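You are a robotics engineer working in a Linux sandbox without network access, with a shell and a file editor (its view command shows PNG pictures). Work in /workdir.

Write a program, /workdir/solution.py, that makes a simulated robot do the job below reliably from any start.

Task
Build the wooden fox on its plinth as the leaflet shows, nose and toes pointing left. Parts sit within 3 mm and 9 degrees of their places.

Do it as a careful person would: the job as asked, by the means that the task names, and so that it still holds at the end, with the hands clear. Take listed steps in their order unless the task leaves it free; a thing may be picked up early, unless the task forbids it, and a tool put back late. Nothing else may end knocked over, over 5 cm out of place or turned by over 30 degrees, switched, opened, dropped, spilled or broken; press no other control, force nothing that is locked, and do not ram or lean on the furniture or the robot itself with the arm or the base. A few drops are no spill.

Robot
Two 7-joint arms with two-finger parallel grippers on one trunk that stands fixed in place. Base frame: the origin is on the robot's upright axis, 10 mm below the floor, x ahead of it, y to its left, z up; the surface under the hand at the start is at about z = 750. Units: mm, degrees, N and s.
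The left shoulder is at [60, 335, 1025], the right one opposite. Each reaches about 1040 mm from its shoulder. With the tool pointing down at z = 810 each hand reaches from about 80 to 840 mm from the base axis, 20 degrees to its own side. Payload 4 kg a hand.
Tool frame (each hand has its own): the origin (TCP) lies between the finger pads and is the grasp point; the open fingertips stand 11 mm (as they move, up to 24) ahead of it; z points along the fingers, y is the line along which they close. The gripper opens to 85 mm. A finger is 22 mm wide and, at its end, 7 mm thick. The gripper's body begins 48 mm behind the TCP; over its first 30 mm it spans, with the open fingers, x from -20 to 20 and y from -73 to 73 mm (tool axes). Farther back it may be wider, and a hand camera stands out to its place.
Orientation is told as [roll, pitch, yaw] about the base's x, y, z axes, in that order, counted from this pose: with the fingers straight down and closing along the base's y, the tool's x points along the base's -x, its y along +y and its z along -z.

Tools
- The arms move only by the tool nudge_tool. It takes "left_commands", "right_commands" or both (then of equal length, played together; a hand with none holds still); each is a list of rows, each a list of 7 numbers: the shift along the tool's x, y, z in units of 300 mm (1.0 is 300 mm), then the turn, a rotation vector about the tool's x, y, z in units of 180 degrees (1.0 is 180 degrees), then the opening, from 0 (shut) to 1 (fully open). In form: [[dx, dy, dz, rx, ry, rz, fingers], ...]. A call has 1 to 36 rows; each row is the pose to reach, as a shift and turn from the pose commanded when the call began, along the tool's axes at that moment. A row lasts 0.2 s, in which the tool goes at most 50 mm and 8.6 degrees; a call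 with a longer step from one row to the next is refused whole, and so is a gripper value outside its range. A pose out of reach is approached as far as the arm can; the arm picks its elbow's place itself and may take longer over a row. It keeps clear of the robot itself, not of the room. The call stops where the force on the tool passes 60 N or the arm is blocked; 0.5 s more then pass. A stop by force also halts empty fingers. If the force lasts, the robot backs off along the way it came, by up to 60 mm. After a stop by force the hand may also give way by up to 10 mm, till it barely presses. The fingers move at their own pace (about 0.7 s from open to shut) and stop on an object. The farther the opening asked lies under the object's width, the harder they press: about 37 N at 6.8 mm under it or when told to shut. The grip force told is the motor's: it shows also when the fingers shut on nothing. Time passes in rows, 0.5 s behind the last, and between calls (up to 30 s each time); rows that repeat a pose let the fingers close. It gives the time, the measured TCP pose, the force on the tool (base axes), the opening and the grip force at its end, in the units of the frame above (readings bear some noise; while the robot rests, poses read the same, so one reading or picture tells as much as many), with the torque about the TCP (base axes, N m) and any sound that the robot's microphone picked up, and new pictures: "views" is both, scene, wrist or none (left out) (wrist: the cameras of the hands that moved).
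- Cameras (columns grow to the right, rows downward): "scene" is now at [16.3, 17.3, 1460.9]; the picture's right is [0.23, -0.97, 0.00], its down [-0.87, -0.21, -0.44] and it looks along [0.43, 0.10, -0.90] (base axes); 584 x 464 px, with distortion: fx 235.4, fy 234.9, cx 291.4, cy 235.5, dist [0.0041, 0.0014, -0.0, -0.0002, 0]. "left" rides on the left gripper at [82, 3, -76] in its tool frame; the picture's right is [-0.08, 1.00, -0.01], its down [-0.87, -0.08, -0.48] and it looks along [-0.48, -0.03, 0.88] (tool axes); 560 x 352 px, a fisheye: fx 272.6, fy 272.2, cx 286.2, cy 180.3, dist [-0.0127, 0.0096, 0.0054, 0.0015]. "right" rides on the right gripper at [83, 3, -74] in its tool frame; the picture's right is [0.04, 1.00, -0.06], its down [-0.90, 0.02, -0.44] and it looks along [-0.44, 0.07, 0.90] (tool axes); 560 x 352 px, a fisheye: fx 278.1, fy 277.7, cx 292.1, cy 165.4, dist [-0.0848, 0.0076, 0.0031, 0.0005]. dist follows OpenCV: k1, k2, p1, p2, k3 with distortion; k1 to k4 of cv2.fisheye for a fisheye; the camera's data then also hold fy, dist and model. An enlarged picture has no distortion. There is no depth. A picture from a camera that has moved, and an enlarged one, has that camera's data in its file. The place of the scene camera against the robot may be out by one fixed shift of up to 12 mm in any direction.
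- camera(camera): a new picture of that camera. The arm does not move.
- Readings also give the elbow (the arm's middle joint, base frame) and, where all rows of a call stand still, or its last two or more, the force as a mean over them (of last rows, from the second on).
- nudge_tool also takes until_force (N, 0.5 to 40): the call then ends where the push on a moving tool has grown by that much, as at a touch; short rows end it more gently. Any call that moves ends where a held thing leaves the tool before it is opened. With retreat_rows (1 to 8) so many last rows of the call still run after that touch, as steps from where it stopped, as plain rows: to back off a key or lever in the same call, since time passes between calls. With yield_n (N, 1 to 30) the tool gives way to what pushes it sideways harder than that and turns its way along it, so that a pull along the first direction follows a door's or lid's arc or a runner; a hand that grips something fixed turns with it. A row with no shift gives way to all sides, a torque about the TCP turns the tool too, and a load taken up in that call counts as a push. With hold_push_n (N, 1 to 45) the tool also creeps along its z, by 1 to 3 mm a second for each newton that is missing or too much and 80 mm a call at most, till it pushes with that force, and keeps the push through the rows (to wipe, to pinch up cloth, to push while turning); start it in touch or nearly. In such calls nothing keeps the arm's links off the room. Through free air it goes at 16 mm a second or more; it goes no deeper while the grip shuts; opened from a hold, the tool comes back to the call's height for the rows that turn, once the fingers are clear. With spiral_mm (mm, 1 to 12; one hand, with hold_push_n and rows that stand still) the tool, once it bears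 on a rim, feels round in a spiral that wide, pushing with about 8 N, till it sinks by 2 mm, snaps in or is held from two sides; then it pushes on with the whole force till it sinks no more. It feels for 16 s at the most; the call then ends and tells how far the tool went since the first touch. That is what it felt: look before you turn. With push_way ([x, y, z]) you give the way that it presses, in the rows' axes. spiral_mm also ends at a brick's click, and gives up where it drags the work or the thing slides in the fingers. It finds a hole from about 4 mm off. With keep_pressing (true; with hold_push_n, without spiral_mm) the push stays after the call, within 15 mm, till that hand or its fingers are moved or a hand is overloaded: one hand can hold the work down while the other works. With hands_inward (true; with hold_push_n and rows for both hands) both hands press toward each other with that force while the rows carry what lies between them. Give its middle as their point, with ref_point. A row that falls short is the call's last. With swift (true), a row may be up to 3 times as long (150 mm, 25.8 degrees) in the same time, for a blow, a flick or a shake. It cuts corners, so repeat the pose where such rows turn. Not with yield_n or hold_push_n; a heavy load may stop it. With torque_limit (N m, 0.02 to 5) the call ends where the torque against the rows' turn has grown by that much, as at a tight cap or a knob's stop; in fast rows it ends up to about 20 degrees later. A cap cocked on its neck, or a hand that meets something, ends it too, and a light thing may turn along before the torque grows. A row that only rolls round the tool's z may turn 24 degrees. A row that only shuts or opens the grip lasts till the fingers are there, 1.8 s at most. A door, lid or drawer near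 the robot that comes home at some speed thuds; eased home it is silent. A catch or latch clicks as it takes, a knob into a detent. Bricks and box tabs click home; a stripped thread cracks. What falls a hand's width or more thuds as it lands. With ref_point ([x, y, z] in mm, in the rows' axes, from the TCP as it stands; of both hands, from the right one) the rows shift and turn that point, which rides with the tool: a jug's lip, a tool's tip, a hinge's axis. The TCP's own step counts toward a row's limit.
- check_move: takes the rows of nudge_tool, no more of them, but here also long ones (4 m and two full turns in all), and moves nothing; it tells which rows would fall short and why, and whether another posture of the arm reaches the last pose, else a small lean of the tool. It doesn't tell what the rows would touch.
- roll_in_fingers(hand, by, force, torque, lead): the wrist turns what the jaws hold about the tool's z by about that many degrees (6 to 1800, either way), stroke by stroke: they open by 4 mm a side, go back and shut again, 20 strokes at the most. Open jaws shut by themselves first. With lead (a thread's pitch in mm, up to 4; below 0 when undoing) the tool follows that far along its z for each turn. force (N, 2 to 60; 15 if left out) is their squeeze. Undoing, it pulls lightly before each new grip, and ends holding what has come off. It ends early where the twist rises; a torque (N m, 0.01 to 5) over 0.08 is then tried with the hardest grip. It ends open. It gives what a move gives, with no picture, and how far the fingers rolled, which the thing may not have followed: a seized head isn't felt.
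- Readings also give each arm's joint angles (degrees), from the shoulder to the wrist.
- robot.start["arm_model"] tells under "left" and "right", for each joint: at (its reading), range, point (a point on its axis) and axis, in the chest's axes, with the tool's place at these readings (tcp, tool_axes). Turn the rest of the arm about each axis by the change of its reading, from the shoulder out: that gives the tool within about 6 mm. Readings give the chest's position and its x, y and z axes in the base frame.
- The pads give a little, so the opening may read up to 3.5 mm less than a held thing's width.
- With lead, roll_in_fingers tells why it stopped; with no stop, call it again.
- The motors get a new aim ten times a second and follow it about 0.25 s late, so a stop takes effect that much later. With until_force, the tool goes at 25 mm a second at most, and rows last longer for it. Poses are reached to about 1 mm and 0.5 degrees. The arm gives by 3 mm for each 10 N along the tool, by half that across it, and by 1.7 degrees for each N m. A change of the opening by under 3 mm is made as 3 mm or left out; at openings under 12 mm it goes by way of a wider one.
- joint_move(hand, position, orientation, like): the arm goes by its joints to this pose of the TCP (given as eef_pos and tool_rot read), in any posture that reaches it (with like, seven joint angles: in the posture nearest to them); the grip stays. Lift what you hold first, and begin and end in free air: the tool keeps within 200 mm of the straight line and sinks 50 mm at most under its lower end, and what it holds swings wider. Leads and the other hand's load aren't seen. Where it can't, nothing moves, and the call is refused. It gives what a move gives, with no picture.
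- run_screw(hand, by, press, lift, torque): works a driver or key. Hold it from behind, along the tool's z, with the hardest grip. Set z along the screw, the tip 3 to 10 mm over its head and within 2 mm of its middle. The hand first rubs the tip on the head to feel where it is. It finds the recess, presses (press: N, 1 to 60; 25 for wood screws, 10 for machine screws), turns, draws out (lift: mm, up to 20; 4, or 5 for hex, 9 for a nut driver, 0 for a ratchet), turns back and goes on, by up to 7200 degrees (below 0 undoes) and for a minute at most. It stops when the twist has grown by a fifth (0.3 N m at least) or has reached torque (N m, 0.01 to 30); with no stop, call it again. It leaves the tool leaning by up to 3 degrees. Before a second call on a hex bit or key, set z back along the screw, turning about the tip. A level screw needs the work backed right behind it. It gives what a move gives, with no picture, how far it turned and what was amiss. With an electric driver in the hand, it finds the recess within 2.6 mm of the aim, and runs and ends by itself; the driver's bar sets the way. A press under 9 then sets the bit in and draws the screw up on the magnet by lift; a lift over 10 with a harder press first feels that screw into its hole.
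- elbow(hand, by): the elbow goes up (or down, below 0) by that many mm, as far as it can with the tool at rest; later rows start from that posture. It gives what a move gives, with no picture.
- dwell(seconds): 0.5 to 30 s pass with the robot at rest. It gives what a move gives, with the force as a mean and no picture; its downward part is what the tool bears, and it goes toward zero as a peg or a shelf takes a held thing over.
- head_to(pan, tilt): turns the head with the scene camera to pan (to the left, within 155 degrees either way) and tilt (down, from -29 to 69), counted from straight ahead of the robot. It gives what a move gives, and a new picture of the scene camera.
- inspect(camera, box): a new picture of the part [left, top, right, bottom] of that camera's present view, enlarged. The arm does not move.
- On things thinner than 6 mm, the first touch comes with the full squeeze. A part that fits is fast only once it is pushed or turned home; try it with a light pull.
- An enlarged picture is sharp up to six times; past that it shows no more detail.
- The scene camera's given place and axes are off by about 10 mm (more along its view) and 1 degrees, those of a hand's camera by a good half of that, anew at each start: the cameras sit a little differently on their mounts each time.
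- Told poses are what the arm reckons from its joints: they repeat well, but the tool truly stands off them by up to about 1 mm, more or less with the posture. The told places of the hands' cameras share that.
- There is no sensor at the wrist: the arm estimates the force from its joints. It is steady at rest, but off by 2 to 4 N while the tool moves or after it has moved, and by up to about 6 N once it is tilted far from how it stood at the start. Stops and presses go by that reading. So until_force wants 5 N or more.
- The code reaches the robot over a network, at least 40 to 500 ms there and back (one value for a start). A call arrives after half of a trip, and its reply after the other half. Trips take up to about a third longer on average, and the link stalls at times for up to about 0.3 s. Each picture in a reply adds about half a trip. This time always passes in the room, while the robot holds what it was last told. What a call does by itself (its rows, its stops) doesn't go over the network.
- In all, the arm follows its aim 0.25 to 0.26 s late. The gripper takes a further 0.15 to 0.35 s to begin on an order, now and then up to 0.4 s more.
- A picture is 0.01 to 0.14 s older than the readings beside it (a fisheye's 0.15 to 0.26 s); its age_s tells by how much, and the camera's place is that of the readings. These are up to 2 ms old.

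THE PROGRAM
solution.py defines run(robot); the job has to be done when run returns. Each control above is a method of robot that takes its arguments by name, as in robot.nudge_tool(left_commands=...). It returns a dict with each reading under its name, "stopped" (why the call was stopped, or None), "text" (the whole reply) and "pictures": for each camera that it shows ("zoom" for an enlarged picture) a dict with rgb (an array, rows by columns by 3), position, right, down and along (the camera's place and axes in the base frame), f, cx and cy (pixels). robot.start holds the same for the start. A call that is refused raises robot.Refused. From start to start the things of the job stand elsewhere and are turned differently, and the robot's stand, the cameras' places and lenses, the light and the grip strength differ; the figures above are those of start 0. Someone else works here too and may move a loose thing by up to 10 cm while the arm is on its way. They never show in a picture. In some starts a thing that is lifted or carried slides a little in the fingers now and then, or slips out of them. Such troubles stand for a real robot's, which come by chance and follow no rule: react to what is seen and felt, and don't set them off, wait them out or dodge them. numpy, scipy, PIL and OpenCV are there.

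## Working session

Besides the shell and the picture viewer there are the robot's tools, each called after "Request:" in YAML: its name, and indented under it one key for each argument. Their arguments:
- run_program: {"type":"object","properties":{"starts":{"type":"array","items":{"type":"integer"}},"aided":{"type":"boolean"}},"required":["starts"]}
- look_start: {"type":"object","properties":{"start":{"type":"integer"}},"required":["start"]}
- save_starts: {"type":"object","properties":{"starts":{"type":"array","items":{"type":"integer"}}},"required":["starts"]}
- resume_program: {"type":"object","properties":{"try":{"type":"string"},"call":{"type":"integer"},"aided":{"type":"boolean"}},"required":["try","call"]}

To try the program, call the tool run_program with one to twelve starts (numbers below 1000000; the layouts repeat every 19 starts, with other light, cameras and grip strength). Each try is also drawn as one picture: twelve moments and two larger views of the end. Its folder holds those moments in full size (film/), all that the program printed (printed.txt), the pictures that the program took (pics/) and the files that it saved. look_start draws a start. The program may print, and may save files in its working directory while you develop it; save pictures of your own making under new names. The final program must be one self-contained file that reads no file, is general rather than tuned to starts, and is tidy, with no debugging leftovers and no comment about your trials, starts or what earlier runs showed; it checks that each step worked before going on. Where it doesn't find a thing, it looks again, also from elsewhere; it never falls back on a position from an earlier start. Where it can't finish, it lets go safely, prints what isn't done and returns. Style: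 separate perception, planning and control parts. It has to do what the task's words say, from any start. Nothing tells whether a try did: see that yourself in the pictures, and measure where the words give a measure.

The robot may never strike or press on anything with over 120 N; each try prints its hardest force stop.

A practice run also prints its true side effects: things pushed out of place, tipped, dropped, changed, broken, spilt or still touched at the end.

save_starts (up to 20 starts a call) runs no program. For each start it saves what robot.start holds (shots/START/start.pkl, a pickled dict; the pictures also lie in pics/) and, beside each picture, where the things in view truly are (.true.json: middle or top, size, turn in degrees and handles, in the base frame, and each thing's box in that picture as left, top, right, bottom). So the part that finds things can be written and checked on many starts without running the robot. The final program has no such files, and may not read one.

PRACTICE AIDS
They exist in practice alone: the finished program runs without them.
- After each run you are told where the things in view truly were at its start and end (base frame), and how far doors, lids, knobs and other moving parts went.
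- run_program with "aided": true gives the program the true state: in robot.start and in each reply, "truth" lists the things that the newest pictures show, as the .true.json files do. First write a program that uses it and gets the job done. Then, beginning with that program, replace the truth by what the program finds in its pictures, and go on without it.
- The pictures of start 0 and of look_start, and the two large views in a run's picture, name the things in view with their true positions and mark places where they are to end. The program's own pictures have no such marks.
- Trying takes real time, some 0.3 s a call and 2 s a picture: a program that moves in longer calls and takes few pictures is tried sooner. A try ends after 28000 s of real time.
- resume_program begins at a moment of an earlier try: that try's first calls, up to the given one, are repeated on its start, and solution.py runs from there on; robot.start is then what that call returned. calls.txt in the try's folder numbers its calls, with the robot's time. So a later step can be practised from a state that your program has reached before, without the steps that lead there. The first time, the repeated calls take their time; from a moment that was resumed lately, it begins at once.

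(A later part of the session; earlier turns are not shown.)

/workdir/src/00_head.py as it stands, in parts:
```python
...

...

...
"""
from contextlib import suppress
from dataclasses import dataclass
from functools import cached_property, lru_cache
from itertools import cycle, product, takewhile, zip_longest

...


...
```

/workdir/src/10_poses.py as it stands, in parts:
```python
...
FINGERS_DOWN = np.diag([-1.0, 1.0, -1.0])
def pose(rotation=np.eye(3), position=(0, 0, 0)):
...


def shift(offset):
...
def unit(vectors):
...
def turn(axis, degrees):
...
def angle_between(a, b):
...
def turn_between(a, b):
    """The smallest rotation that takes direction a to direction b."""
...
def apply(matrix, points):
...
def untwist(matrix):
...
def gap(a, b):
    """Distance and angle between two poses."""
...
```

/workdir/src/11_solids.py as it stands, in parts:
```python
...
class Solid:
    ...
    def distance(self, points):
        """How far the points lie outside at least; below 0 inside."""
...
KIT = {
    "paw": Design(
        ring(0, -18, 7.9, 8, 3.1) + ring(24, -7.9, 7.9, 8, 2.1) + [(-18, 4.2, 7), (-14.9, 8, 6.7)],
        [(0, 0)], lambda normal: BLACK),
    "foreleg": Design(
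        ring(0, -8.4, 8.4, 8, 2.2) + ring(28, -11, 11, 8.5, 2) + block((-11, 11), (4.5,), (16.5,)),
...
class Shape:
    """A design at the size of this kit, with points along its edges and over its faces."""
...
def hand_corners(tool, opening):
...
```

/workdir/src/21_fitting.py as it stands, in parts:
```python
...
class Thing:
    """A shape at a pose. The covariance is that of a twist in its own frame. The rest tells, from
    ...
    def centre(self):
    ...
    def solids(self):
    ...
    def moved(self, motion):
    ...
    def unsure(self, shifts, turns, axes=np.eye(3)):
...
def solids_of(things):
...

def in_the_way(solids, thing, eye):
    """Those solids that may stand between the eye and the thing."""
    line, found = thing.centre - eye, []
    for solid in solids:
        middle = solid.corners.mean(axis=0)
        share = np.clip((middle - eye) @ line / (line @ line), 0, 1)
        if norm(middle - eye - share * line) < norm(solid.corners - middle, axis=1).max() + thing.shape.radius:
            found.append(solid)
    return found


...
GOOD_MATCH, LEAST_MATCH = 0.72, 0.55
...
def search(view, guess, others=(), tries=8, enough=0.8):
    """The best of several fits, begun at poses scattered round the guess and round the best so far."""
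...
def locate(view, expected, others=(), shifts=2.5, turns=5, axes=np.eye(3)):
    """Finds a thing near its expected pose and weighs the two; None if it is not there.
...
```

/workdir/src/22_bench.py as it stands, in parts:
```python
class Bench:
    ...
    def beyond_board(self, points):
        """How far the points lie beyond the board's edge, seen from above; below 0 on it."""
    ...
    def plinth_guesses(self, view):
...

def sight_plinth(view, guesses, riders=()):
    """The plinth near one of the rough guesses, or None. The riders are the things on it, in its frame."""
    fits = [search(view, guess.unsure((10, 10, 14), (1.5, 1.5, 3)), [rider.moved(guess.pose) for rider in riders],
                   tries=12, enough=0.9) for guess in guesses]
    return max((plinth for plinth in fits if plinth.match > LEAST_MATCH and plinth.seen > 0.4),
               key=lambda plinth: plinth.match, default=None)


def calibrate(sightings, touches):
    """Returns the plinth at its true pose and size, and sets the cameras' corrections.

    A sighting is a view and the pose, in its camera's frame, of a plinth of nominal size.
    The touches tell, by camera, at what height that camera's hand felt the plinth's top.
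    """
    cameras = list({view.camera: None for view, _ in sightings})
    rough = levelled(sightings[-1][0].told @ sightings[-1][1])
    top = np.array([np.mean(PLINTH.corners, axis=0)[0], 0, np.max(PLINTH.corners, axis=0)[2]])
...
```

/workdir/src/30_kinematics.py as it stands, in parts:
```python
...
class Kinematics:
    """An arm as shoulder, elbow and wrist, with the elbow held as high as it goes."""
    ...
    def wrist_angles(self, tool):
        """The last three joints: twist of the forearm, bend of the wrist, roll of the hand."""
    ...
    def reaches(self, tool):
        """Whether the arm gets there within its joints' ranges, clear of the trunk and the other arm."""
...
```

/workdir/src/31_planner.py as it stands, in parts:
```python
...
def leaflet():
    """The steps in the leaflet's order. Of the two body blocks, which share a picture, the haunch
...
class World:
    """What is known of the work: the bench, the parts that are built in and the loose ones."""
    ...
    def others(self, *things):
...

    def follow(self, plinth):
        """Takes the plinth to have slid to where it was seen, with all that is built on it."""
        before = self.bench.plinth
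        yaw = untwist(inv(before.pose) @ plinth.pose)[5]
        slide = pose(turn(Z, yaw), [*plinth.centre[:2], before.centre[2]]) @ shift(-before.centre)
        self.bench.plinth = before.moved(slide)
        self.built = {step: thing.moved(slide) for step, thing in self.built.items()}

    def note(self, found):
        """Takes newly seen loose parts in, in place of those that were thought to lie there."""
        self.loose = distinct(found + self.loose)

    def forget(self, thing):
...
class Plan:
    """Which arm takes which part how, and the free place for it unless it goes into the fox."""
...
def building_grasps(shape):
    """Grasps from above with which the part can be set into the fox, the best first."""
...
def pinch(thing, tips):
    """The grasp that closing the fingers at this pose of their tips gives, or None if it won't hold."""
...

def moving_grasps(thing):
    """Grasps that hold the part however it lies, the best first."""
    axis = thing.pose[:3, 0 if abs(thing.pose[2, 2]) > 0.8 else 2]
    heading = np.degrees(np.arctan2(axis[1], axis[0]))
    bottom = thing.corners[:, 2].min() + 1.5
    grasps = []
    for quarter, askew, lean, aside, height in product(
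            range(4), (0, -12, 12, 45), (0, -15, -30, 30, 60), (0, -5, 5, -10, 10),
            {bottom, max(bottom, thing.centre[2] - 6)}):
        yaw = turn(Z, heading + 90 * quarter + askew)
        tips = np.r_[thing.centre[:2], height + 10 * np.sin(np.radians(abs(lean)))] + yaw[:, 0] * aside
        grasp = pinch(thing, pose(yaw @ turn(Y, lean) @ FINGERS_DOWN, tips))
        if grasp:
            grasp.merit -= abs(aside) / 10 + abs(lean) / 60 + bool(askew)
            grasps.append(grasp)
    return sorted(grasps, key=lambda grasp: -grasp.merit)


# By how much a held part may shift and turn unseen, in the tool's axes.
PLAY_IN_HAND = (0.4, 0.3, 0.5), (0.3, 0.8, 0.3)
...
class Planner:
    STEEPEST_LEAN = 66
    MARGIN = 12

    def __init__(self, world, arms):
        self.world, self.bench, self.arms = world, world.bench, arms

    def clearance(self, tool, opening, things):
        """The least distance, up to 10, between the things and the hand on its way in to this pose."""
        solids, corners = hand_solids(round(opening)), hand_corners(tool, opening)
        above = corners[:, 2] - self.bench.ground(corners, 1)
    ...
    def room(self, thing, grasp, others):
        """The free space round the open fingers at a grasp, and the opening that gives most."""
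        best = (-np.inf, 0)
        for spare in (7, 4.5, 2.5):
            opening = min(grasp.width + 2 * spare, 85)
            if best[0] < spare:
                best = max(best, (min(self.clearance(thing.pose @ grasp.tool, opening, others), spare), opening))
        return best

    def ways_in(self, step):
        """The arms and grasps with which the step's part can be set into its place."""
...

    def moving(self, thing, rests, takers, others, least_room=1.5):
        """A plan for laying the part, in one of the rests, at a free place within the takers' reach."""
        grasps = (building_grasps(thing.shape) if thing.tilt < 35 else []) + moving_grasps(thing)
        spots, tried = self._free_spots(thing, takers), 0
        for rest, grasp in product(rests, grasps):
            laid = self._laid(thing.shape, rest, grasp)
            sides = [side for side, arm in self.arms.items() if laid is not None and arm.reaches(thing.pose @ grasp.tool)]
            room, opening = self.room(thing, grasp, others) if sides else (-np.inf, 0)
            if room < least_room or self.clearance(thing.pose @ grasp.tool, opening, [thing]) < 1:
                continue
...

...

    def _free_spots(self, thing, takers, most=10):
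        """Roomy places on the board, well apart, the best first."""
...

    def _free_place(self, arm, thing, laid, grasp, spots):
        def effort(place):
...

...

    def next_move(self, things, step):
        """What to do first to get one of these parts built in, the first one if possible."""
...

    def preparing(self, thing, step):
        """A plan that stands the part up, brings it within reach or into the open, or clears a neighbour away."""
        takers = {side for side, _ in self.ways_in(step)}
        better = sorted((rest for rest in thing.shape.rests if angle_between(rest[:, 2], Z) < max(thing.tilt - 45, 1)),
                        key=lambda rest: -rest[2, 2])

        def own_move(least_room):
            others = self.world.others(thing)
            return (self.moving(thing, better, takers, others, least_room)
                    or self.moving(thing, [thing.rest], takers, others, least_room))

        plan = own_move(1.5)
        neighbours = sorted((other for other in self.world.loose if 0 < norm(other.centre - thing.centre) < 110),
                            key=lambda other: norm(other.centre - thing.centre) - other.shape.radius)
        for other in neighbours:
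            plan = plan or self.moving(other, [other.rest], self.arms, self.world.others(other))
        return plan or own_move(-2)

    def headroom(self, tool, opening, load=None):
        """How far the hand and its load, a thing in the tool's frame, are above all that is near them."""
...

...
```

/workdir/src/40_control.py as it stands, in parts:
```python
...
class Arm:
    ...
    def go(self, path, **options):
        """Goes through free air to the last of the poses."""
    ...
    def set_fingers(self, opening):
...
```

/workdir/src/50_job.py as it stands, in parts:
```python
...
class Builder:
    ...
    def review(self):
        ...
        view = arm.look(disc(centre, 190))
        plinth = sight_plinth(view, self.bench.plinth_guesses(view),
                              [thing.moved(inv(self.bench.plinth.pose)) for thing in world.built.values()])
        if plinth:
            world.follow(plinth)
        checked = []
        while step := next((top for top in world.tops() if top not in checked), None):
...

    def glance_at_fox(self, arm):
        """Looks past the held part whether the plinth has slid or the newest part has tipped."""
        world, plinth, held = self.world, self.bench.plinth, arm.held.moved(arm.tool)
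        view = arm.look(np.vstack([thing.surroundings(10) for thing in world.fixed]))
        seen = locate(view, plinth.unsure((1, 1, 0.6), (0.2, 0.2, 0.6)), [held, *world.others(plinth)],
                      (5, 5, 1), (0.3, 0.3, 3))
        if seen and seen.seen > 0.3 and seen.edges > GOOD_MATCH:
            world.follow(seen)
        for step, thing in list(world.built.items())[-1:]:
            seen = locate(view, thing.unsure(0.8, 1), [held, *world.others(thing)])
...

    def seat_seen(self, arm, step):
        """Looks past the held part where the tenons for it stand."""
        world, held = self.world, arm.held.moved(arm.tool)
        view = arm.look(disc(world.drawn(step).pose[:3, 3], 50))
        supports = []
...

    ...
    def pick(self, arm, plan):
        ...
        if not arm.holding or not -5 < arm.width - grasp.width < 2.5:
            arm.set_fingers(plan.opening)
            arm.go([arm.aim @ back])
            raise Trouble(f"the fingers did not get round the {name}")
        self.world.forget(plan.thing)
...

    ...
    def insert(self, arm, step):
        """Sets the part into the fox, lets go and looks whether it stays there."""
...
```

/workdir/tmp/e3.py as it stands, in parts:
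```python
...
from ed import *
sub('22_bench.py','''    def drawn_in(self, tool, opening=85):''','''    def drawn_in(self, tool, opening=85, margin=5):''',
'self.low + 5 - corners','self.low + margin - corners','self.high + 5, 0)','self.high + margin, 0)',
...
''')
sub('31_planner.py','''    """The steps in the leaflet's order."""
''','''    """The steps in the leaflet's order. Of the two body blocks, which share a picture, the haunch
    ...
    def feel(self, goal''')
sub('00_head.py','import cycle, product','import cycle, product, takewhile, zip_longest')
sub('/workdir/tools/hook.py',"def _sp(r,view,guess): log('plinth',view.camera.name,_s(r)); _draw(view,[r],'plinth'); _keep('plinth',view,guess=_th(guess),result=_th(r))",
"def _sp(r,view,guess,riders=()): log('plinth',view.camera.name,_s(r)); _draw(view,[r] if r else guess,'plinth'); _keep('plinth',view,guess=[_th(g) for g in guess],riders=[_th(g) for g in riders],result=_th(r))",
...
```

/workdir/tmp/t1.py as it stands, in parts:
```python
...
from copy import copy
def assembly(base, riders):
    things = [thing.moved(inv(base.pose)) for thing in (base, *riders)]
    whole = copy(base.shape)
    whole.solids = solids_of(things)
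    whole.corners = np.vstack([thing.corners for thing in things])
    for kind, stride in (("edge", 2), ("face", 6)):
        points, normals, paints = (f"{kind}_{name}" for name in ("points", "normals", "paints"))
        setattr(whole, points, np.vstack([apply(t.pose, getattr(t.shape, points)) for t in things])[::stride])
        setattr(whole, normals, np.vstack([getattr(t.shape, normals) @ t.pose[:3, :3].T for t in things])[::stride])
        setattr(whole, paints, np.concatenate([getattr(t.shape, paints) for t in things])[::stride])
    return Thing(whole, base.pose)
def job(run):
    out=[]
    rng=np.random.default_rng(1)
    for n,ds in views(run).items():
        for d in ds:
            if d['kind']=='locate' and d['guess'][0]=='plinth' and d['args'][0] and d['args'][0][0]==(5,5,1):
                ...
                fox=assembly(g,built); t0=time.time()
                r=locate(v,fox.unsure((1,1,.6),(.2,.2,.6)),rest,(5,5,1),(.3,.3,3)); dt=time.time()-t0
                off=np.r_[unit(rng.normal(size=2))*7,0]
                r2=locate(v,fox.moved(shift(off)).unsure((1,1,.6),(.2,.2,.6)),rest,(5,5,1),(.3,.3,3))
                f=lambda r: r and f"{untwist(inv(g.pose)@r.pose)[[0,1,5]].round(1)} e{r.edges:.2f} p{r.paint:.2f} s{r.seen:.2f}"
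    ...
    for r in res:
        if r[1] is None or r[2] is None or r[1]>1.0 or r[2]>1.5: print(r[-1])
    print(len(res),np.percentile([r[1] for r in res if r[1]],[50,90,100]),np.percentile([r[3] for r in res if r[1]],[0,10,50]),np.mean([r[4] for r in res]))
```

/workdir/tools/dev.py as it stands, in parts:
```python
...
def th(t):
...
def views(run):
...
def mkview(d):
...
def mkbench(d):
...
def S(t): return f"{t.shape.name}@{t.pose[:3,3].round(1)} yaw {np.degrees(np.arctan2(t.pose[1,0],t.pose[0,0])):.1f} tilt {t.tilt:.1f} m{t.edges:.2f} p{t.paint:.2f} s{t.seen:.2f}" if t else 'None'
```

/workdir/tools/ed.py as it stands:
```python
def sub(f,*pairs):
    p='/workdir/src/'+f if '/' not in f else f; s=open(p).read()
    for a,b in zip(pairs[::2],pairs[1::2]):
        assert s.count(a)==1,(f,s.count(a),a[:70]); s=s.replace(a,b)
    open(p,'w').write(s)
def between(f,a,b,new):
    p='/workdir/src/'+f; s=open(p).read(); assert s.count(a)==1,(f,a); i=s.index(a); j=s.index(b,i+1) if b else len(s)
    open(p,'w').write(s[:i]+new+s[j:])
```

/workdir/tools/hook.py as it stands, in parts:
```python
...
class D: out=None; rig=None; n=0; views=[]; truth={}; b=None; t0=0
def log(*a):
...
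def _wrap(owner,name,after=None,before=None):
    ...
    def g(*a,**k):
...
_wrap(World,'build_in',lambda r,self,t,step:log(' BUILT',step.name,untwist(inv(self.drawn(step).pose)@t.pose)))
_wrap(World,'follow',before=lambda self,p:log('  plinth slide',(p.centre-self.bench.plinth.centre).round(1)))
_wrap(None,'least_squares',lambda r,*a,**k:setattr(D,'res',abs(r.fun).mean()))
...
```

```bash
cd /workdir && cat > tmp/e1.py <<'E'
import sys; sys.path.insert(0,'tools')
from ed import *
sub('00_head.py','from contextlib import suppress\n','from contextlib import suppress\nfrom copy import copy\n')
sub('21_fitting.py','''def in_the_way(solids, thing, eye):''','''def assembly(base, riders):
    """The base and the things on it as one thing."""
    things = [thing.moved(inv(base.pose)) for thing in (base, *riders)]
    whole = copy(base.shape)
    whole.solids = solids_of(things)
    whole.corners = np.vstack([thing.corners for thing in things])
    whole.edge_points = np.vstack([apply(thing.pose, thing.shape.edge_points) for thing in things])[::2]
    whole.edge_normals = np.vstack([thing.shape.edge_normals @ thing.pose[:3, :3].T for thing in things])[::2]
    whole.edge_paints = np.vstack([thing.shape.edge_paints for thing in things])[::2]
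    whole.face_points = np.vstack([apply(thing.pose, thing.shape.face_points) for thing in things])[::4]
    whole.face_normals = np.vstack([thing.shape.face_normals @ thing.pose[:3, :3].T for thing in things])[::4]
    whole.face_paints = np.hstack([thing.shape.face_paints for thing in things])[::4]
    return Thing(whole, base.pose)


def in_the_way(solids, thing, eye):''')
between('22_bench.py','def sight_plinth(','def calibrate(','''def sight_plinth(view, guesses):
    """The bare plinth near one of the rough guesses, or None."""
    fits = [search(view, guess.unsure((10, 10, 14), (1.5, 1.5, 3)), tries=12, enough=0.9) for guess in guesses]
    return max((plinth for plinth in fits if plinth.match > LEAST_MATCH and plinth.seen > 0.4),
               key=lambda plinth: plinth.match, default=None)


def sight_fox(view, fox, guesses, others):
    """The plinth with what is built on it, as one thing, near one of the guesses; or None."""
    fits = [locate(view, Thing(fox.shape, guess.pose).unsure((1, 1, 0.6), (0.2, 0.2, 0.6)), others,
                   (7, 7, 1), (0.3, 0.3, 3)) for guess in guesses]
    return max((seen for seen in fits if seen and seen.seen > 0.3 and seen.paint > 0.7),
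               key=lambda seen: seen.edges * seen.paint, default=None)


''')
between('31_planner.py','    def follow(self, plinth):','    def note(','''    def follow(self, view, guesses, covers=()):
        """Looks whether the plinth has slid, with all that is built on it, and takes that in."""
        before = self.bench.plinth
        seen = sight_fox(view, assembly(before, self.built.values()), guesses, [*covers, *self.loose]) or before
        yaw = untwist(inv(before.pose) @ seen.pose)[5]
        if norm((seen.centre - before.centre)[:2]) > 1.5 or abs(yaw) > 1:
            slide = pose(turn(Z, yaw), [*seen.centre[:2], before.centre[2]]) @ shift(-before.centre)
            self.bench.plinth = before.moved(slide)
            self.built = {step: thing.moved(slide) for step, thing in self.built.items()}

''')
sub('50_job.py','''        plinth = sight_plinth(view, self.bench.plinth_guesses(view),
                              [thing.moved(inv(self.bench.plinth.pose)) for thing in world.built.values()])
        if plinth:
            world.follow(plinth)
''','''        world.follow(view, self.bench.plinth_guesses(view))
''','''        world, plinth, held = self.world, self.bench.plinth, arm.held.moved(arm.tool)
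''','''        world, held = self.world, arm.held.moved(arm.tool)
''','''        seen = locate(view, plinth.unsure((1, 1, 0.6), (0.2, 0.2, 0.6)), [held, *world.others(plinth)],
                      (5, 5, 1), (0.3, 0.3, 3))
        if seen and seen.seen > 0.3 and seen.edges > GOOD_MATCH:
            world.follow(seen)
''','''        world.follow(view, [self.bench.plinth], [held])
''')
sub('/workdir/tools/hook.py',"_wrap(World,'follow',before=lambda self,p:log('  plinth slide',(p.centre-self.bench.plinth.centre).round(1)))","_wrap(World,'follow',lambda r,self,*a:D.pl is not self.bench.plinth and log('  SLIDE',(self.bench.plinth.centre-D.pl.centre).round(1)),before=lambda self,*a:setattr(D,'pl',self.bench.plinth))")
E
python3 tmp/e1.py; cat > tmp/t2.py <<'E'
import sys; sys.path.insert(0,'tools')
from dev import *
def job(run):
    out=[]
    rng=np.random.default_rng(1)
    for n,ds in views(run).items():
        for d in ds:
            if d['kind']=='plinth' and d.get('riders'):
                v=mkview(d); gs=[th(x) for x in d['guess']]; g=gs[0]
                fox=assembly(g,[th(x).moved(g.pose) for x in d['riders']]); t0=time.time()
                f=lambda r: r and f"{untwist(inv(g.pose)@r.pose)[[0,1,5]].round(1)} e{r.edges:.2f} p{r.paint:.2f} s{r.seen:.2f}"
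                off=np.r_[unit(rng.normal(size=2))*10,0]
                out.append(f"{run} {n} nb{len(d['riders'])} {f(sight_fox(v,fox,gs,[]))} | dark {(gs[1].centre-g.centre)[:2].round()} {f(sight_fox(v,fox,gs[1:],[]))} | {f(sight_fox(v,fox,[g.moved(shift(off))],[]))} {time.time()-t0:.1f}s")
    return out
from multiprocessing import Pool
print('\n'.join(sum(Pool(2).map(job,['017_start0','017_start5','017_start7','017_start8','017_start9','016_start3','016_start1']),[])))
E
OMP_NUM_THREADS=1 OPENBLAS_NUM_THREADS=1 python3 tmp/t2.py
```

```text
multiprocessing.pool.RemoteTraceback: 
"""
Traceback (most recent call last):
  File "/workdir/tmp/t2.py", line 6, in job
    for n,ds in views(run).items():
                ~~~~~^^^^^
  File "/workdir/tools/dev.py", line 26, in views
    with open(f'/workdir/runs/{run}/views.pkl','rb') as f:
         ~~~~^^^^^^^^^^^^^^^^^^^^^^^^^^^^^^^^^^^^^^^
FileNotFoundError: [Errno 2] No such file or directory: '/workdir/runs/016_start1/views.pkl'
"""

The above exception was the direct cause of the following exception:

Traceback (most recent call last):
  File "/workdir/tmp/t2.py", line 16, in <module>
    print('\n'.join(sum(Pool(2).map(job,['017_start0','017_start5','017_start7','017_start8','017_start9','016_start3','016_start1']),[])))
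                        ~~~~~~~~~~~^^^^^^^^^^^^^^^^^^^^^^^^^^^^^^^^^^^^^^^^^^^^^^^^^^^^^^^^^^^^^^^^^^^^^^^^^^^^^^^^^^^^^^^^^^^^^^^^^^
FileNotFoundError: [Errno 2] No such file or directory: '/workdir/runs/016_start1/views.pkl'
```

```bash
cd /workdir && ls -d runs/01[5-7]*; df -h /workdir | tail -1; sed -i "s/,'016_start1'//" tmp/t2.py; OMP_NUM_THREADS=1 OPENBLAS_NUM_THREADS=1 python3 tmp/t2.py
```

```text
runs/015_start0
runs/015_start1
runs/015_start11
runs/015_start7
runs/016_start0
runs/016_start11
runs/016_start2
runs/016_start3
runs/016_start4
runs/016_start7
runs/017_start0
runs/017_start11
runs/017_start5
runs/017_start7
runs/017_start8
runs/017_start9
/dev/vda        252G  6.4G   75G   8% /
017_start0 446 nb17 [ 0.   0.3 -0.3] e0.48 p0.92 s1.00 | dark [-6. -3.] [ 0.   0.3 -0.3] e0.48 p0.92 s1.00 | None 5.5s
017_start5 439 nb17 [ 0.1 -1.2  0.1] e0.47 p0.91 s1.00 | dark [-70.   4.] None | [ 0.1 -1.3  0.1] e0.47 p0.91 s1.00 5.8s
017_start7 492 nb17 [ 0.1  0.2 -0. ] e0.51 p0.89 s1.00 | dark [-65.  17.] None | None 5.7s
017_start8 256 nb8 [-5.7  0.3  0. ] e0.62 p0.91 s1.00 | dark [-4.  4.] [-5.7  0.3  0. ] e0.62 p0.91 s1.00 | [-5.7  0.3  0. ] e0.62 p0.91 s1.00 2.4s
017_start8 496 nb17 [ 1.5 -0.4 -0.3] e0.49 p0.93 s1.00 | dark [-6. -7.] [ 1.5 -0.4 -0.3] e0.49 p0.93 s1.00 | [ 1.4 -0.3 -0.3] e0.48 p0.93 s1.00 5.7s
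017_start9 420 nb17 [ 0.9 -0.6 -0.2] e0.48 p0.93 s1.00 | dark [-64.   1.] None | [ 0.9 -0.5 -0.4] e0.48 p0.93 s1.00 5.5s
```

```bash
cd /workdir && cat > tmp/e2.py <<'E'
import sys; sys.path.insert(0,'tools')
from ed import *
between('21_fitting.py','def assembly(','def in_the_way(','''def assembly(base, riders):
    """The base and the things on it as one thing, without the seams between them."""
    things = [thing.moved(inv(base.pose)) for thing in (base, *riders)]
    whole = copy(base.shape)
    whole.solids = solids_of(things)
    whole.corners = np.vstack([thing.corners for thing in things])
    points = np.vstack([apply(thing.pose, thing.shape.edge_points) for thing in things])
    kept = np.flatnonzero(sum(thing.solids[0].distance(points) < 1.5 for thing in things) < 2)[::2]
    whole.edge_points = points[kept]
    whole.edge_normals = np.vstack([thing.shape.edge_normals @ thing.pose[:3, :3].T for thing in things])[kept]
    whole.edge_paints = np.vstack([thing.shape.edge_paints for thing in things])[kept]
    whole.face_points = np.vstack([apply(thing.pose, thing.shape.face_points) for thing in things])[::4]
    whole.face_normals = np.vstack([thing.shape.face_normals @ thing.pose[:3, :3].T for thing in things])[::4]
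    whole.face_paints = np.hstack([thing.shape.face_paints for thing in things])[::4]
    return Thing(whole, base.pose)


''')
E
python3 tmp/e2.py; OMP_NUM_THREADS=1 OPENBLAS_NUM_THREADS=1 python3 tmp/t2.py; python3 - <<'E'
import re
s=open('/workdir/tmp/t1.py').read()
s=s[:s.index('def assembly')]+s[s.index('def job'):]
s=s.replace("locate(v,fox.unsure((1,1,.6),(.2,.2,.6)),rest,(5,5,1),(.3,.3,3))","sight_fox(v,fox,[g],rest)").replace("locate(v,fox.moved(shift(off)).unsure((1,1,.6),(.2,.2,.6)),rest,(5,5,1),(.3,.3,3))","sight_fox(v,fox,[g.moved(shift(off))],rest)").replace("r[1]>1.0 or r[2]>1.5","r[1]>1.4 or r[2]>2").replace('Pool(4)','Pool(2)')
open('/workdir/tmp/t1.py','w').write(s)
E
OMP_NUM_THREADS=1 OPENBLAS_NUM_THREADS=1 python3 tmp/t1.py
```

```text
017_start0 446 nb17 [-0.   0.2 -0.1] e0.47 p0.92 s1.00 | dark [-6. -3.] [-0.1  0.3 -0.3] e0.47 p0.92 s1.00 | None 4.1s
017_start5 439 nb17 [ 0.1 -1.1  0.1] e0.47 p0.91 s1.00 | dark [-70.   4.] None | [ 0.1 -1.2  0.1] e0.47 p0.91 s1.00 4.4s
017_start7 492 nb17 [ 0.1  0.3 -0. ] e0.51 p0.89 s1.00 | dark [-65.  17.] None | None 4.4s
017_start8 256 nb8 [-5.7  0.   0. ] e0.60 p0.91 s1.00 | dark [-4.  4.] [-5.7  0.   0. ] e0.60 p0.91 s1.00 | [-5.7  0.3  0. ] e0.62 p0.91 s1.00 2.0s
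017_start8 496 nb17 [ 1.1 -0.3 -0.2] e0.47 p0.93 s1.00 | dark [-6. -7.] [ 1.2 -0.2 -0.4] e0.46 p0.93 s1.00 | [ 1.3 -0.2 -0.4] e0.46 p0.93 s1.00 4.3s
017_start9 420 nb17 [ 1.  -0.5 -0.2] e0.49 p0.94 s1.00 | dark [-64.   1.] None | [ 1.  -0.5 -0.4] e0.49 p0.93 s1.00 4.3s
017_start0 414 nb15 [ 0.7 -1.3  0. ] e0.75 p0.97 s0.43 | [ 0.8 -1.4  0. ] e0.75 p0.97 s0.43 0.8s
017_start5 428 nb16 [ 1.1 -1.5  0.3] e0.51 p0.99 s0.48 | [ 1.2 -1.7  0.6] e0.51 p0.99 s0.48 0.9s
017_start7 269 nb8 [-1.7 -0.1  0.1] e0.55 p0.93 s0.66 | [-1.7 -0.2  0.2] e0.55 p0.93 s0.66 0.5s
017_start7 441 nb14 None | None 0.9s
017_start8 450 nb15 [ 0.  -1.4  0. ] e0.67 p0.96 s0.41 | [ 0.  -1.5  0.1] e0.67 p0.96 s0.41 0.8s
017_start8 484 nb16 [ 1.4 -0.5  0.1] e0.63 p0.99 s0.56 | [ 1.5 -0.6  0.1] e0.63 p0.99 s0.56 0.9s
017_start9 90 nb1 [-1.8 -0.1 -0.3] e0.63 p0.97 s0.68 | [-2.4 -0.3 -0.1] e0.72 p0.94 s0.69 0.2s
017_start9 108 nb2 None | None 0.0s
017_start9 388 nb15 None | None 0.9s
87 [0.52 1.22 1.82] [0.5  0.56 0.68] 0.5101342036806303
```

```bash
cd /workdir && cat > tmp/e3.py <<'E'
import sys; sys.path.insert(0,'tools')
from ed import *
sub('21_fitting.py','as one thing, without the seams between them.','as one thing.','''    points = np.vstack([apply(thing.pose, thing.shape.edge_points) for thing in things])
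    kept = np.flatnonzero(sum(thing.solids[0].distance(points) < 1.5 for thing in things) < 2)[::2]
    whole.edge_points = points[kept]
''','''    whole.edge_points = np.vstack([apply(thing.pose, thing.shape.edge_points) for thing in things])[::2]
''','.T for thing in things])[kept]','.T for thing in things])[::2]','paints for thing in things])[kept]','paints for thing in things])[::2]')
sub('31_planner.py','[:2]) > 1.5 or abs(yaw) > 1:','[:2]) > 1.8 or abs(yaw) > 1:')
E
python3 tmp/e3.py; cat > tmp/t3.py <<'E'
import sys; sys.path.insert(0,'tools')
from dev import *
vs=views('017_start11'); d=vs[137][0]; b=mkbench(d); w=World(b); w.loose=[th(x) for x in d['hints']]; found=[th(x) for x in d['result']]; w.note(found)
st=pickle.load(open('shots/11/start.pkl','rb'))
pl=Planner(w,{s:Kinematics(st,s) for s in ('left','right')})
paw=found[1]; print(b.beyond_board(paw.corners).min(), b.half)
gs=moving_grasps(paw); print(len(gs),np.percentile([g.merit for g in gs],[0,10,25,50,75,100]))
for g in gs:
    r=pl.room(paw,g,w.others(paw))
    if r[0]>0: print(round(g.merit,1),round(g.width,1),np.round(r,1))
for name,s in w.shapes.items():
    out=[]
    for rest in s.rests[:6]:
        t=Thing(s,pose(rest,[400,0,0])); gs=moving_grasps(t); out.append((len(gs),sum(g.merit>0 for g in gs),round(gs[0].merit,1) if gs else None))
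    print(name,[tuple(map(lambda x:x and float(x),o)) for o in out])
E
python3 tmp/t3.py
```

```text
0.48101914354720066 [166.5 378. ]
374 [-9.37 -6.29 -3.95 -2.08  0.59  2.8 ]
2.0 26.9 [ 0.1 40.9]
0.7 26.9 [ 0.4 40.9]
0.6 26.9 [ 0.6 40.9]
-5.1 39.3 [ 4.5 48.3]
-5.3 39.3 [ 4.5 48.3]
-7.2 39.3 [ 4.5 48.3]
-7.2 39.3 [ 4.5 48.3]
paw [(272.0, 118.0, 3.4), (169.0, 96.0, 3.6), (47.0, np.int64(0), -3.1), (43.0, np.int64(0), -3.0), (376.0, 119.0, 2.8), (403.0, 165.0, 3.8)]
foreleg [(400.0, 180.0, 3.3), (340.0, 90.0, 3.3), (293.0, 5.0, 0.1), (297.0, 5.0, 0.5), (459.0, np.int64(0), -0.2), (451.0, np.int64(0), -0.4)]
thigh [(319.0, 96.0, 3.4), (345.0, 129.0, 3.4), (108.0, 92.0, 3.4), (287.0, 129.0, 3.5), (540.0, 74.0, 2.0), (305.0, 90.0, 3.4)]
chest [(416.0, 133.0, 3.9), (4.0, np.int64(0), -5.9), (4.0, np.int64(0), -5.5), (142.0, 2.0, np.float64(0.0)), (148.0, 2.0, np.float64(0.0)), (273.0, 61.0, 2.2)]
haunch [(357.0, 117.0, 4.0), (301.0, 99.0, 2.5), (155.0, 2.0, np.float64(0.0)), (153.0, 2.0, np.float64(0.0)), (290.0, 50.0, 1.8), (211.0, 28.0, 1.4)]
back [(132.0, 88.0, 3.9), (350.0, 118.0, 2.2), (283.0, 110.0, 3.6), (243.0, 180.0, 3.6), (240.0, 179.0, 3.6), (283.0, 111.0, 3.6)]
neck [(279.0, 79.0, 3.9), (302.0, 74.0, 3.9), (113.0, 74.0, 3.9), (95.0, np.int64(0), -4.2), (94.0, np.int64(0), -4.2), (93.0, np.int64(0), -2.0)]
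head [(357.0, 83.0, 3.4), (99.0, np.int64(0), -4.1), (87.0, np.int64(0), -4.1), (142.0, 28.0, 3.3), (145.0, 29.0, 3.3), (320.0, 86.0, 3.5)]
ear [(362.0, 177.0, 3.9), (312.0, 78.0, 3.3), (111.0, 81.0, 3.3), (304.0, 78.0, 3.3), (109.0, 87.0, 3.3), (105.0, 86.0, 3.3)]
tail [(236.0, 79.0, 3.5), (226.0, 74.0, 3.5), (291.0, np.int64(0), -0.1), (289.0, np.int64(0), -0.1), (327.0, 23.0, 1.6), (328.0, 20.0, 1.3)]
tip [(79.0, 14.0, 1.3), (184.0, 54.0, 2.2), (216.0, 8.0, 0.3), (216.0, 4.0, 0.3), (61.0, np.int64(0), -0.7), (57.0, np.int64(0), -0.7)]
```

```bash
cd /workdir && cat > tmp/e4.py <<'E'
import sys; sys.path.insert(0,'tools')
from ed import *
sub('31_planner.py','''        self.world, self.bench, self.arms = world, world.bench, arms
''','''        self.world, self.bench, self.arms = world, world.bench, arms
        self.failed_grasps = []
''','''        """The free space round the open fingers at a grasp, and the opening that gives most."""
        best = (-np.inf, 0)
''','''        """The free space round the open fingers at a grasp, and the opening that gives most.
        Each time that a like grasp has failed there, the space counts as less."""
        tool, best = thing.pose @ grasp.tool, (-np.inf, 0)
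''','''                best = max(best, (min(self.clearance(thing.pose @ grasp.tool, opening, others), spare), opening))
        return best
''','''                best = max(best, (min(self.clearance(tool, opening, others), spare), opening))
        failures = sum(gap(tool, failed)[0] < 15 and abs(tool[:3, 1] @ failed[:3, 1]) > 0.9
                       for failed in self.failed_grasps)
        return best[0] - 3.2 * failures, best[1]
''','''    def moving(self, thing, rests, takers, others, least_room=1.5):
        """A plan for laying the part, in one of the rests, at a free place within the takers' reach."""
        grasps = (building_grasps(thing.shape) if thing.tilt < 35 else []) + moving_grasps(thing)
''','''    def moving(self, thing, rests, takers, last_resort=False):
        """A plan for laying the part, in one of the rests, at a free place within the takers' reach.
        As a last resort it takes a poor hold, or one whose fingers brush a neighbour."""
        others, least_room = self.world.others(thing), -2 if last_resort else 1.5
        grasps = moving_grasps(thing)
        grasps = [grasp for grasp in grasps if last_resort or grasp.merit > grasps[0].merit - 6]
        if thing.tilt < 35:
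            grasps = building_grasps(thing.shape) + grasps
''','''        def own_move(least_room):
            others = self.world.others(thing)
            return (self.moving(thing, better, takers, others, least_room)
                    or self.moving(thing, [thing.rest], takers, others, least_room))

        plan = own_move(1.5)
''','''        def own_move(last_resort):
            return self.moving(thing, better, takers, last_resort) or self.moving(thing, [thing.rest], takers, last_resort)

        plan = own_move(last_resort=False)
''','self.moving(other, [other.rest], self.arms, self.world.others(other))','self.moving(other, [other.rest], self.arms)','own_move(-2)','own_move(last_resort=True)')
sub('50_job.py','''            arm.set_fingers(plan.opening)
            arm.go([arm.aim @ back])
''','''            self.planner.failed_grasps.append(tool)
            arm.set_fingers(plan.opening)
            arm.go([arm.aim @ back])
''')
E
python3 tmp/e4.py; cat > tmp/t4.py <<'E'
import sys; sys.path.insert(0,'tools')
from dev import *
vs=views('017_start11'); d=vs[137][0]; b=mkbench(d); w=World(b); w.loose=[th(x) for x in d['hints']]; found=[th(x) for x in d['result']]; w.note(found)
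st=pickle.load(open('shots/11/start.pkl','rb'))
pl=Planner(w,{s:Kinematics(st,s) for s in ('left','right')})
steps={s.name:s for s in leaflet()}
P=lambda p: p and (p.side,S(p.thing)[:60],round(p.grasp.width,1),round(p.grasp.merit,1),None if p.place is None else round(Thing(p.thing.shape,p.place).tilt))
p=pl.next_move([found[1]],steps['paw']); print(P(p)); w.forget(p.thing); print(P(pl.next_move([found[1]],steps['paw'])))
w.loose=[]
def job(name):
    s=w.shapes[name]; out=[]
    for k,rest in enumerate(s.rests[1:]):
        def put(R,xy): return Thing(s,pose(R,[*xy,b.height-((s.corners-s.centre)@R[2]).min()])@shift(-s.centre))
        t=put(turn(Z,77*k)@rest,(330,150)); n=0
        while n<5:
            w.loose=[t]; p=pl.next_move([t],steps[name])
            if not p: n='X'; break
            if p.place is None: break
            n+=1; q=Thing(s,p.place); R=q.pose[:3,:3]; t=put(turn_between(R@q.rest[2],Z)@R,q.centre[:2])
        out.append(f"{angle_between(rest[:,2],Z):.0f}:{n}")
    return name+' '+' '.join(out)
from multiprocessing import Pool
print('\n'.join(Pool(2).map(job,list(w.shapes))))
E
time OMP_NUM_THREADS=1 OPENBLAS_NUM_THREADS=1 python3 tmp/t4.py
```

```text
('left', 'foreleg@[308.5 494.2 738.3] yaw 2.0 tilt 0.0 m0.95 p0.97 s1.', np.float64(17.6), -2.5, 0)
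('left', 'paw@[286.4 465.5 746.1] yaw -180.0 tilt 90.0 m0.79 p0.93 s0.', np.float64(26.9), np.float64(-0.2), 0)
paw 119:5 111:5 111:5 90:2 180:2 90:2 90:1
foreleg 81:1 85:5 85:5 85:1 85:1 89:1 180:2 89:1 85:1 85:1 85:5 85:5 81:1
thigh 94:1 61:1 149:2 89:2 180:2 89:2 139:2 82:1
chest 84:5 84:X 94:1 94:1 86:1 105:1 160:3 180:5 160:5 105:1 86:1 88:1
haunch 86:1 99:1 99:1 86:1 105:1 160:2 180:2 160:2 105:1 86:1 101:1 101:1 100:1
back 90:1 96:1 174:2 174:2 96:1 90:1
neck 95:1 63:1 80:1 80:1 83:1 83:1 147:2 87:1 87:1 85:1 99:1 150:2 180:2 150:2 99:1 85:1 152:2 152:2 147:2 98:1 98:2 99:1
head 103:5 103:5 90:5 90:5 149:5 90:1 114:5 131:3 131:2 114:5 90:1 137:2 118:1 90:1 90:1 75:1
ear 90:1 111:1 90:1 112:2 112:1 90:1 111:2 90:1
tail 101:1 96:1 96:1 93:2 93:1 150:5 150:2 93:2 77:1 150:2 150:2 77:1 93:1 145:2 77:1 77:1 68:1
tip 130:5 126:5 126:5 119:5 119:5 103:5 103:5 98:1 85:1
real	0m31.578s
user	0m59.855s
sys	0m0.096s
```

```bash
cd /workdir && sed -i 's/grasps\[0\].merit - 6\]/grasps[0].merit - 60]/' src/31_planner.py && OMP_NUM_THREADS=1 OPENBLAS_NUM_THREADS=1 python3 tmp/t4.py | tail -11; sed -i 's/grasps\[0\].merit - 60\]/grasps[0].merit - 6]/' src/31_planner.py; python3 - <<'E'
import sys; sys.path.insert(0,'/workdir/tools')
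from dev import *
# stability of each rest: least tipping angle
for name in ('paw','foreleg','chest','head','tail','tip'):
    s=Shape(name,KIT[name]); out=[]
    for rest in s.rests[1:]:
        c=(s.corners-s.centre)@rest.T; h=-c[:,2].min(); sole=c[c[:,2]<-h+0.3][:,:2]
        m=-ConvexHull(sole).equations[:,2].max()
        out.append(f"{(-rest[2]).round(1)}:{np.degrees(np.arctan2(m,h)):.0f}".replace('  ',' '))
    print(name,' '.join(out))
E
```

```text
paw 119:5 111:5 111:5 90:2 180:2 90:2 90:1
foreleg 81:1 85:5 85:5 85:1 85:1 89:1 180:2 89:1 85:1 85:1 85:5 85:5 81:1
thigh 94:1 61:1 149:2 89:2 180:2 89:2 139:2 82:1
chest 84:5 84:X 94:1 94:1 86:1 105:1 160:2 180:5 160:5 105:1 86:1 88:1
haunch 86:1 99:1 99:1 86:1 105:1 160:2 180:2 160:2 105:1 86:1 101:1 101:1 100:1
back 90:1 96:1 174:2 174:2 96:1 90:1
neck 95:1 63:1 80:1 80:1 83:1 83:1 147:2 87:1 87:1 85:1 99:1 150:2 180:2 150:2 99:1 85:1 152:2 152:2 147:2 98:1 98:2 99:1
head 103:5 103:5 90:5 90:5 149:5 90:1 114:5 131:2 131:2 114:5 90:1 137:2 118:1 90:1 90:1 75:1
ear 90:1 111:1 90:1 112:2 112:1 90:1 111:2 90:1
tail 101:1 96:1 96:1 93:2 93:1 150:5 150:2 93:2 77:1 150:2 150:2 77:1 93:1 145:2 77:1 77:1 68:1
tip 130:5 126:5 126:5 119:5 119:5 103:5 103:5 98:1 85:1
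paw [-0.9 -0.  0.5]:20 [-0.7 -0.6 0.4]:7 [-0.7 0.6 0.4]:7 [-0. -1. -0.]:45 [ 0. -0. 1.]:0 [ 0. 1. -0.]:45 [ 1. -0. -0.]:25
foreleg [-1.  0. -0.2]:18 [-0.8 -0.5 -0.1]:0 [-0.8 0.5 -0.1]:0 [-0.7 -0.7 -0.1]:2 [-0.7 0.7 -0.1]:2 [-0. -1. -0.]:43 [ 0. -0. 1.]:6 [ 0. 1. -0.]:43 [ 0.7 -0.7 -0.1]:2 [ 0.7 0.7 -0.1]:2 [ 0.8 -0.5 -0.1]:0 [ 0.8 0.5 -0.1]:0 [ 1. -0. -0.2]:18
chest [-0.8 -0.6 -0.1]:1 [-0.8 0.6 -0.1]:1 [-0.7 -0.7 0.1]:0 [-0.7 0.7 0.1]:0 [ 0. -1. -0.1]:6 [-0. -1.  0.3]:11 [ 0. -0.3 0.9]:14 [ 0. -0. 1.]:6 [0. 0.3 0.9]:14 [0. 1. 0.3]:11 [ 0.  1. -0.1]:6 [ 1. -0. -0.]:18
head [-0.6 -0.8 0.2]:7 [-0.6 0.8 0.2]:7 [-0.5 -0.8 0. ]:7 [-0.5 0.8 0. ]:7 [-0.5 -0.  0.9]:31 [ 0. -1. -0.]:3 [-0. -0.9 0.4]:5 [ 0. -0.8 0.7]:3 [0. 0.8 0.7]:3 [0. 0.9 0.4]:5 [-0. 1. -0.]:3 [ 0.7 -0.  0.7]:8 [ 0.9 -0.  0.5]:11 [ 0.9 -0.3 -0. ]:1 [ 0.9 0.3 -0. ]:1 [ 1. -0. -0.3]:10
tail [-1. -0.  0.2]:32 [-0.7 -0.7 0.1]:12 [-0.7 0.7 0.1]:12 [-0.5 -0.8 0. ]:2 [-0.5 0.8 0. ]:2 [-0.4 -0.4 0.9]:0 [-0.4 0.4 0.9]:0 [-0. -1.  0.1]:1 [-0. -1. -0.2]:15 [ 0. -0.5 0.9]:8 [-0.  0.5 0.9]:8 [ 0.  1. -0.2]:15 [0. 1. 0.1]:1 [ 0.6 -0.  0.8]:10 [ 0.7 -0.7 -0.2]:10 [ 0.7 0.7 -0.2]:10 [ 0.9 -0. -0.4]:21
tip [-0.8 -0.  0.6]:20 [-0.6 -0.6 0.6]:14 [-0.6 0.6 0.6]:14 [ 0. -0.9 0.5]:6 [-0.  0.9 0.5]:6 [ 0.7 -0.7 0.2]:9 [0.7 0.7 0.2]:9 [ 1. -0.  0.1]:4 [ 1. -0. -0.1]:10
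```

```bash
cd /workdir && cat > tmp/e5.py <<'E'
import sys; sys.path.insert(0,'tools')
from ed import *
between('31_planner.py','def moving_grasps(thing):','# By how much a held','''def moving_grasps(thing, poor=False):
    """Grasps that hold the part however it lies, the best first; the poor ones only on request."""
    axis = thing.pose[:3, 0 if abs(thing.pose[2, 2]) > 0.8 else 2]
    heading = np.degrees(np.arctan2(axis[1], axis[0]))
    bottom = thing.corners[:, 2].min() + 1.5
    grasps = []
    for quarter, askew, lean, aside, height in product(
            range(4), (0, -12, 12, 45), (0, -15, -30, 30, 60), (0, -5, 5, -10, 10),
            {bottom, max(bottom, thing.centre[2] - 6)}):
        yaw = turn(Z, heading + 90 * quarter + askew)
        tips = np.r_[thing.centre[:2], height + 10 * np.sin(np.radians(abs(lean)))] + yaw[:, 0] * aside
        grasp = pinch(thing, pose(yaw @ turn(Y, lean) @ FINGERS_DOWN, tips))
        if grasp:
            grasp.merit -= abs(aside) / 10 + abs(lean) / 60 + bool(askew)
            grasps.append(grasp)
    grasps.sort(key=lambda grasp: -grasp.merit)
    return [grasp for grasp in grasps if poor or grasp.merit > grasps[0].merit - 6]


STEEPEST_LEAN = 66


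def on_ground(shape, rotation):
    """The pose of the shape, so turned, on level ground with its centre over the origin."""
    return pose(rotation, -((shape.corners - shape.centre) @ rotation[2]).min() * Z) @ shift(-shape.centre)


def sole(shape, rest):
    """The corners on which the resting shape stands, from its centre."""
    corners = (shape.corners - shape.centre) @ rest.T
    return corners[corners[:, 2] < corners[:, 2].min() + 0.3]


def firm_rests(shape):
    """The rests out of which the shape does not tip at a touch, the nearest to upright first."""
    def firm(rest):
        corners = sole(shape, rest)
        return ConvexHull(corners[:, :2]).equations[:, 2].max() < 0.08 * corners[0, 2]

    return sorted(filter(firm, shape.rests), key=lambda rest: -rest[2, 2])


def laid_pose(shape, rest, grasp):
    """The part's pose over the origin in which this grasp can let it settle into the rest, or None."""
    pointing = rest @ grasp.tool[:3, 2]
    excess = max(angle_between(pointing, -Z) - STEEPEST_LEAN, 0)
    axis = np.cross(pointing, -Z)
    tipped = sole(shape, rest) @ turn(axis, 1.7 * excess).T @ unit(np.cross(axis, Z))
    if excess > 28 or (excess and not tipped.min() < 0 < tipped.max()):
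        return None
    laid = on_ground(shape, turn(axis, excess) @ rest)
    return laid if hand_corners(laid @ grasp.tool, grasp.width)[:, 2].min() > (-0.5 if grasp.flush else 0.8) else None


@lru_cache(maxsize=None)
def ways_up(shape, top):
    """Tool poses from which the shape can be stood up when it rests over the origin with this direction on top."""
    lying = Thing(shape, on_ground(shape, turn_between(np.array(top), Z)))
    return [lying.pose @ grasp.tool for grasp in moving_grasps(lying)
            if hand_corners(lying.pose @ grasp.tool, grasp.width)[:, 2].min() > 0.8
            and laid_pose(shape, shape.rests[0], grasp) is not None]


''')
sub('31_planner.py','    STEEPEST_LEAN = 66\n    MARGIN','    MARGIN')
between('31_planner.py','    def moving(self','    def _free_spots(','''    def moving(self, thing, rests, takers, last_resort=False):
        """A plan for laying the part, in one of the rests, at a free place within the takers' reach.
        As a last resort it takes a poor hold, or one whose fingers brush a neighbour."""
        others, least_room = self.world.others(thing), -2 if last_resort else 1.5
        grasps = (building_grasps(thing.shape) if thing.tilt < 35 else []) + moving_grasps(thing, last_resort)
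        spots = self._free_spots(thing, takers)

        def holds(rest):
            for grasp in grasps:
                tool, laid = thing.pose @ grasp.tool, laid_pose(thing.shape, rest, grasp)
                for side in sorted(self.arms, key=lambda side: side not in takers):
                    if laid is not None and self.arms[side].reaches(tool):
                        room, opening = self.room(thing, grasp, others)
                        if room > least_room and self.clearance(tool, opening, [thing]) > 1:
                            yield Plan(side, thing, grasp, opening), laid

        for rest in rests:
            for plan, laid in islice(holds(rest), 12):
                plan.place = self._free_place(plan, rest, laid, spots)
                if plan.place is not None:
                    return plan
        return None

''')
between('31_planner.py','    def _free_place(','    def next_move(','''    def _free_place(self, plan, rest, laid, spots):
        """The laid pose at one of the spots, turned so that it is easy to reach and to take up again."""
        def effort(motion):
            twisted, bend, roll = arm.wrist_angles(motion @ tool)
            return twisted / 2 + abs(bend - 70) + abs(roll - first_roll) / 6 + max(abs(roll) - 120, 0)

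        def leads_on(motion):
            return not onward or any(taker.reaches(motion @ way) for way in onward for taker in self.arms.values())

        arm, tool = self.arms[plan.side], laid @ plan.grasp.tool
        first_roll = arm.wrist_angles(plan.thing.pose @ plan.grasp.tool)[2]
        onward = ways_up(plan.thing.shape, tuple(rest[2])) if rest[2, 2] < 0.9 else []
        for spot in spots:
            motions = [pose(turn(Z, yaw), spot) for yaw in range(0, 360, 20)]
            for motion in sorted((motion for motion in motions if arm.reaches(motion @ tool)), key=effort):
                room = self.clearance(motion @ tool, min(plan.grasp.width + 14, 85), self.world.others(plan.thing))
                if room > 6 and leads_on(motion):
                    return motion @ laid
        return None

''')
between('31_planner.py','    def preparing(','    def headroom(','''    def preparing(self, thing, step):
        """A plan that stands the part up, brings it within reach or into the open, or clears a neighbour away."""
        def rests():
            upright, *lying = firm_rests(thing.shape)
            yield upright
            yield from (rest for rest in lying if thing.tilt > 35 and ways_up(thing.shape, tuple(rest[2])))

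        takers = {side for side, _ in self.ways_in(step)}
        plan = self.moving(thing, rests(), takers)
        neighbours = sorted((other for other in self.world.loose if 0 < norm(other.centre - thing.centre) < 110),
                            key=lambda other: norm(other.centre - thing.centre) - other.shape.radius)
        for other in neighbours:
            plan = plan or self.moving(other, [other.rest], self.arms)
        return plan or self.moving(thing, [*rests(), thing.rest], takers, last_resort=True)

''')
sub('00_head.py','cycle, product','cycle, islice, product')
E
python3 tmp/e5.py; python3 - <<'E'
s=open('/workdir/tmp/t4.py').read()
s=s.replace("""        t=put(turn(Z,77*k)@rest,(330,150)); n=0""","""        t=put(turn(Z,77*k+float(sys.argv[1]))@rest,(float(sys.argv[2]),float(sys.argv[3]))); n=0""")
open('/workdir/tmp/t4.py','w').write(s)
E
export OMP_NUM_THREADS=1 OPENBLAS_NUM_THREADS=1; time python3 tmp/t4.py 0 330 150;  python3 tmp/t4.py 130 450 -200 | tail -11
```

```text
('left', 'foreleg@[308.5 494.2 738.3] yaw 2.0 tilt 0.0 m0.95 p0.97 s1.', np.float64(17.6), -2.5, 0)
('left', 'paw@[286.4 465.5 746.1] yaw -180.0 tilt 90.0 m0.79 p0.93 s0.', np.float64(26.9), np.float64(-0.2), 0)
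paw 119:2 111:2 111:2 90:2 180:2 90:2 90:1
foreleg 81:1 85:2 85:2 85:1 85:1 89:1 180:2 89:1 85:1 85:1 85:2 85:2 81:1
thigh 94:1 61:1 149:2 89:2 180:2 89:2 139:2 82:1
chest 84:2 84:X 94:1 94:1 86:1 105:1 160:2 180:2 160:5 105:1 86:1 88:1
haunch 86:1 99:1 99:1 86:1 105:1 160:2 180:2 160:2 105:1 86:1 101:1 101:1 100:1
back 90:1 96:1 174:5 174:5 96:1 90:1
neck 95:1 63:1 80:1 80:1 83:1 83:1 147:2 87:1 87:1 85:1 99:1 150:2 180:2 150:2 99:1 85:1 152:2 152:2 147:2 98:1 98:2 99:1
head 103:5 103:5 90:5 90:5 149:2 90:1 114:5 131:5 131:2 114:5 90:1 137:2 118:1 90:1 90:1 75:1
ear 90:1 111:1 90:1 112:2 112:1 90:1 111:2 90:1
tail 101:1 96:1 96:1 93:2 93:1 150:2 150:2 93:2 77:1 150:2 150:2 77:1 93:1 145:2 77:1 77:1 68:1
tip 130:5 126:5 126:5 119:5 119:5 103:5 103:5 98:1 85:1
paw 119:1 111:2 111:2 90:1 180:5 90:1 90:2
foreleg 81:1 85:2 85:2 85:1 85:2 89:1 180:2 89:1 85:1 85:1 85:2 85:2 81:1
thigh 94:1 61:1 149:2 89:1 180:2 89:1 139:2 82:1
chest 84:2 84:2 94:1 94:1 86:1 105:1 160:2 180:2 160:2 105:2 86:1 88:1
haunch 86:1 99:1 99:1 86:1 105:1 160:2 180:2 160:2 105:1 86:1 101:1 101:1 100:1
back 90:1 96:1 174:5 174:5 96:1 90:1
neck 95:1 63:1 80:1 80:1 83:1 83:1 147:2 87:1 87:1 85:1 99:1 150:2 180:2 150:2 99:2 85:1 152:2 152:2 147:2 98:1 98:1 99:1
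head 103:5 103:5 90:5 90:5 149:2 90:1 114:1 131:2 131:5 114:5 90:1 137:2 118:1 90:1 90:1 75:2
ear 90:1 111:1 90:2 112:1 112:1 90:1 111:2 90:1
tail 101:1 96:1 96:1 93:2 93:2 150:2 150:2 93:2 77:1 150:2 150:2 77:1 93:1 145:2 77:1 77:1 68:1
tip 130:5 126:5 126:5 119:5 119:5 103:5 103:5 98:1 85:1
real	0m34.210s
user	0m57.529s
sys	0m0.086s
```

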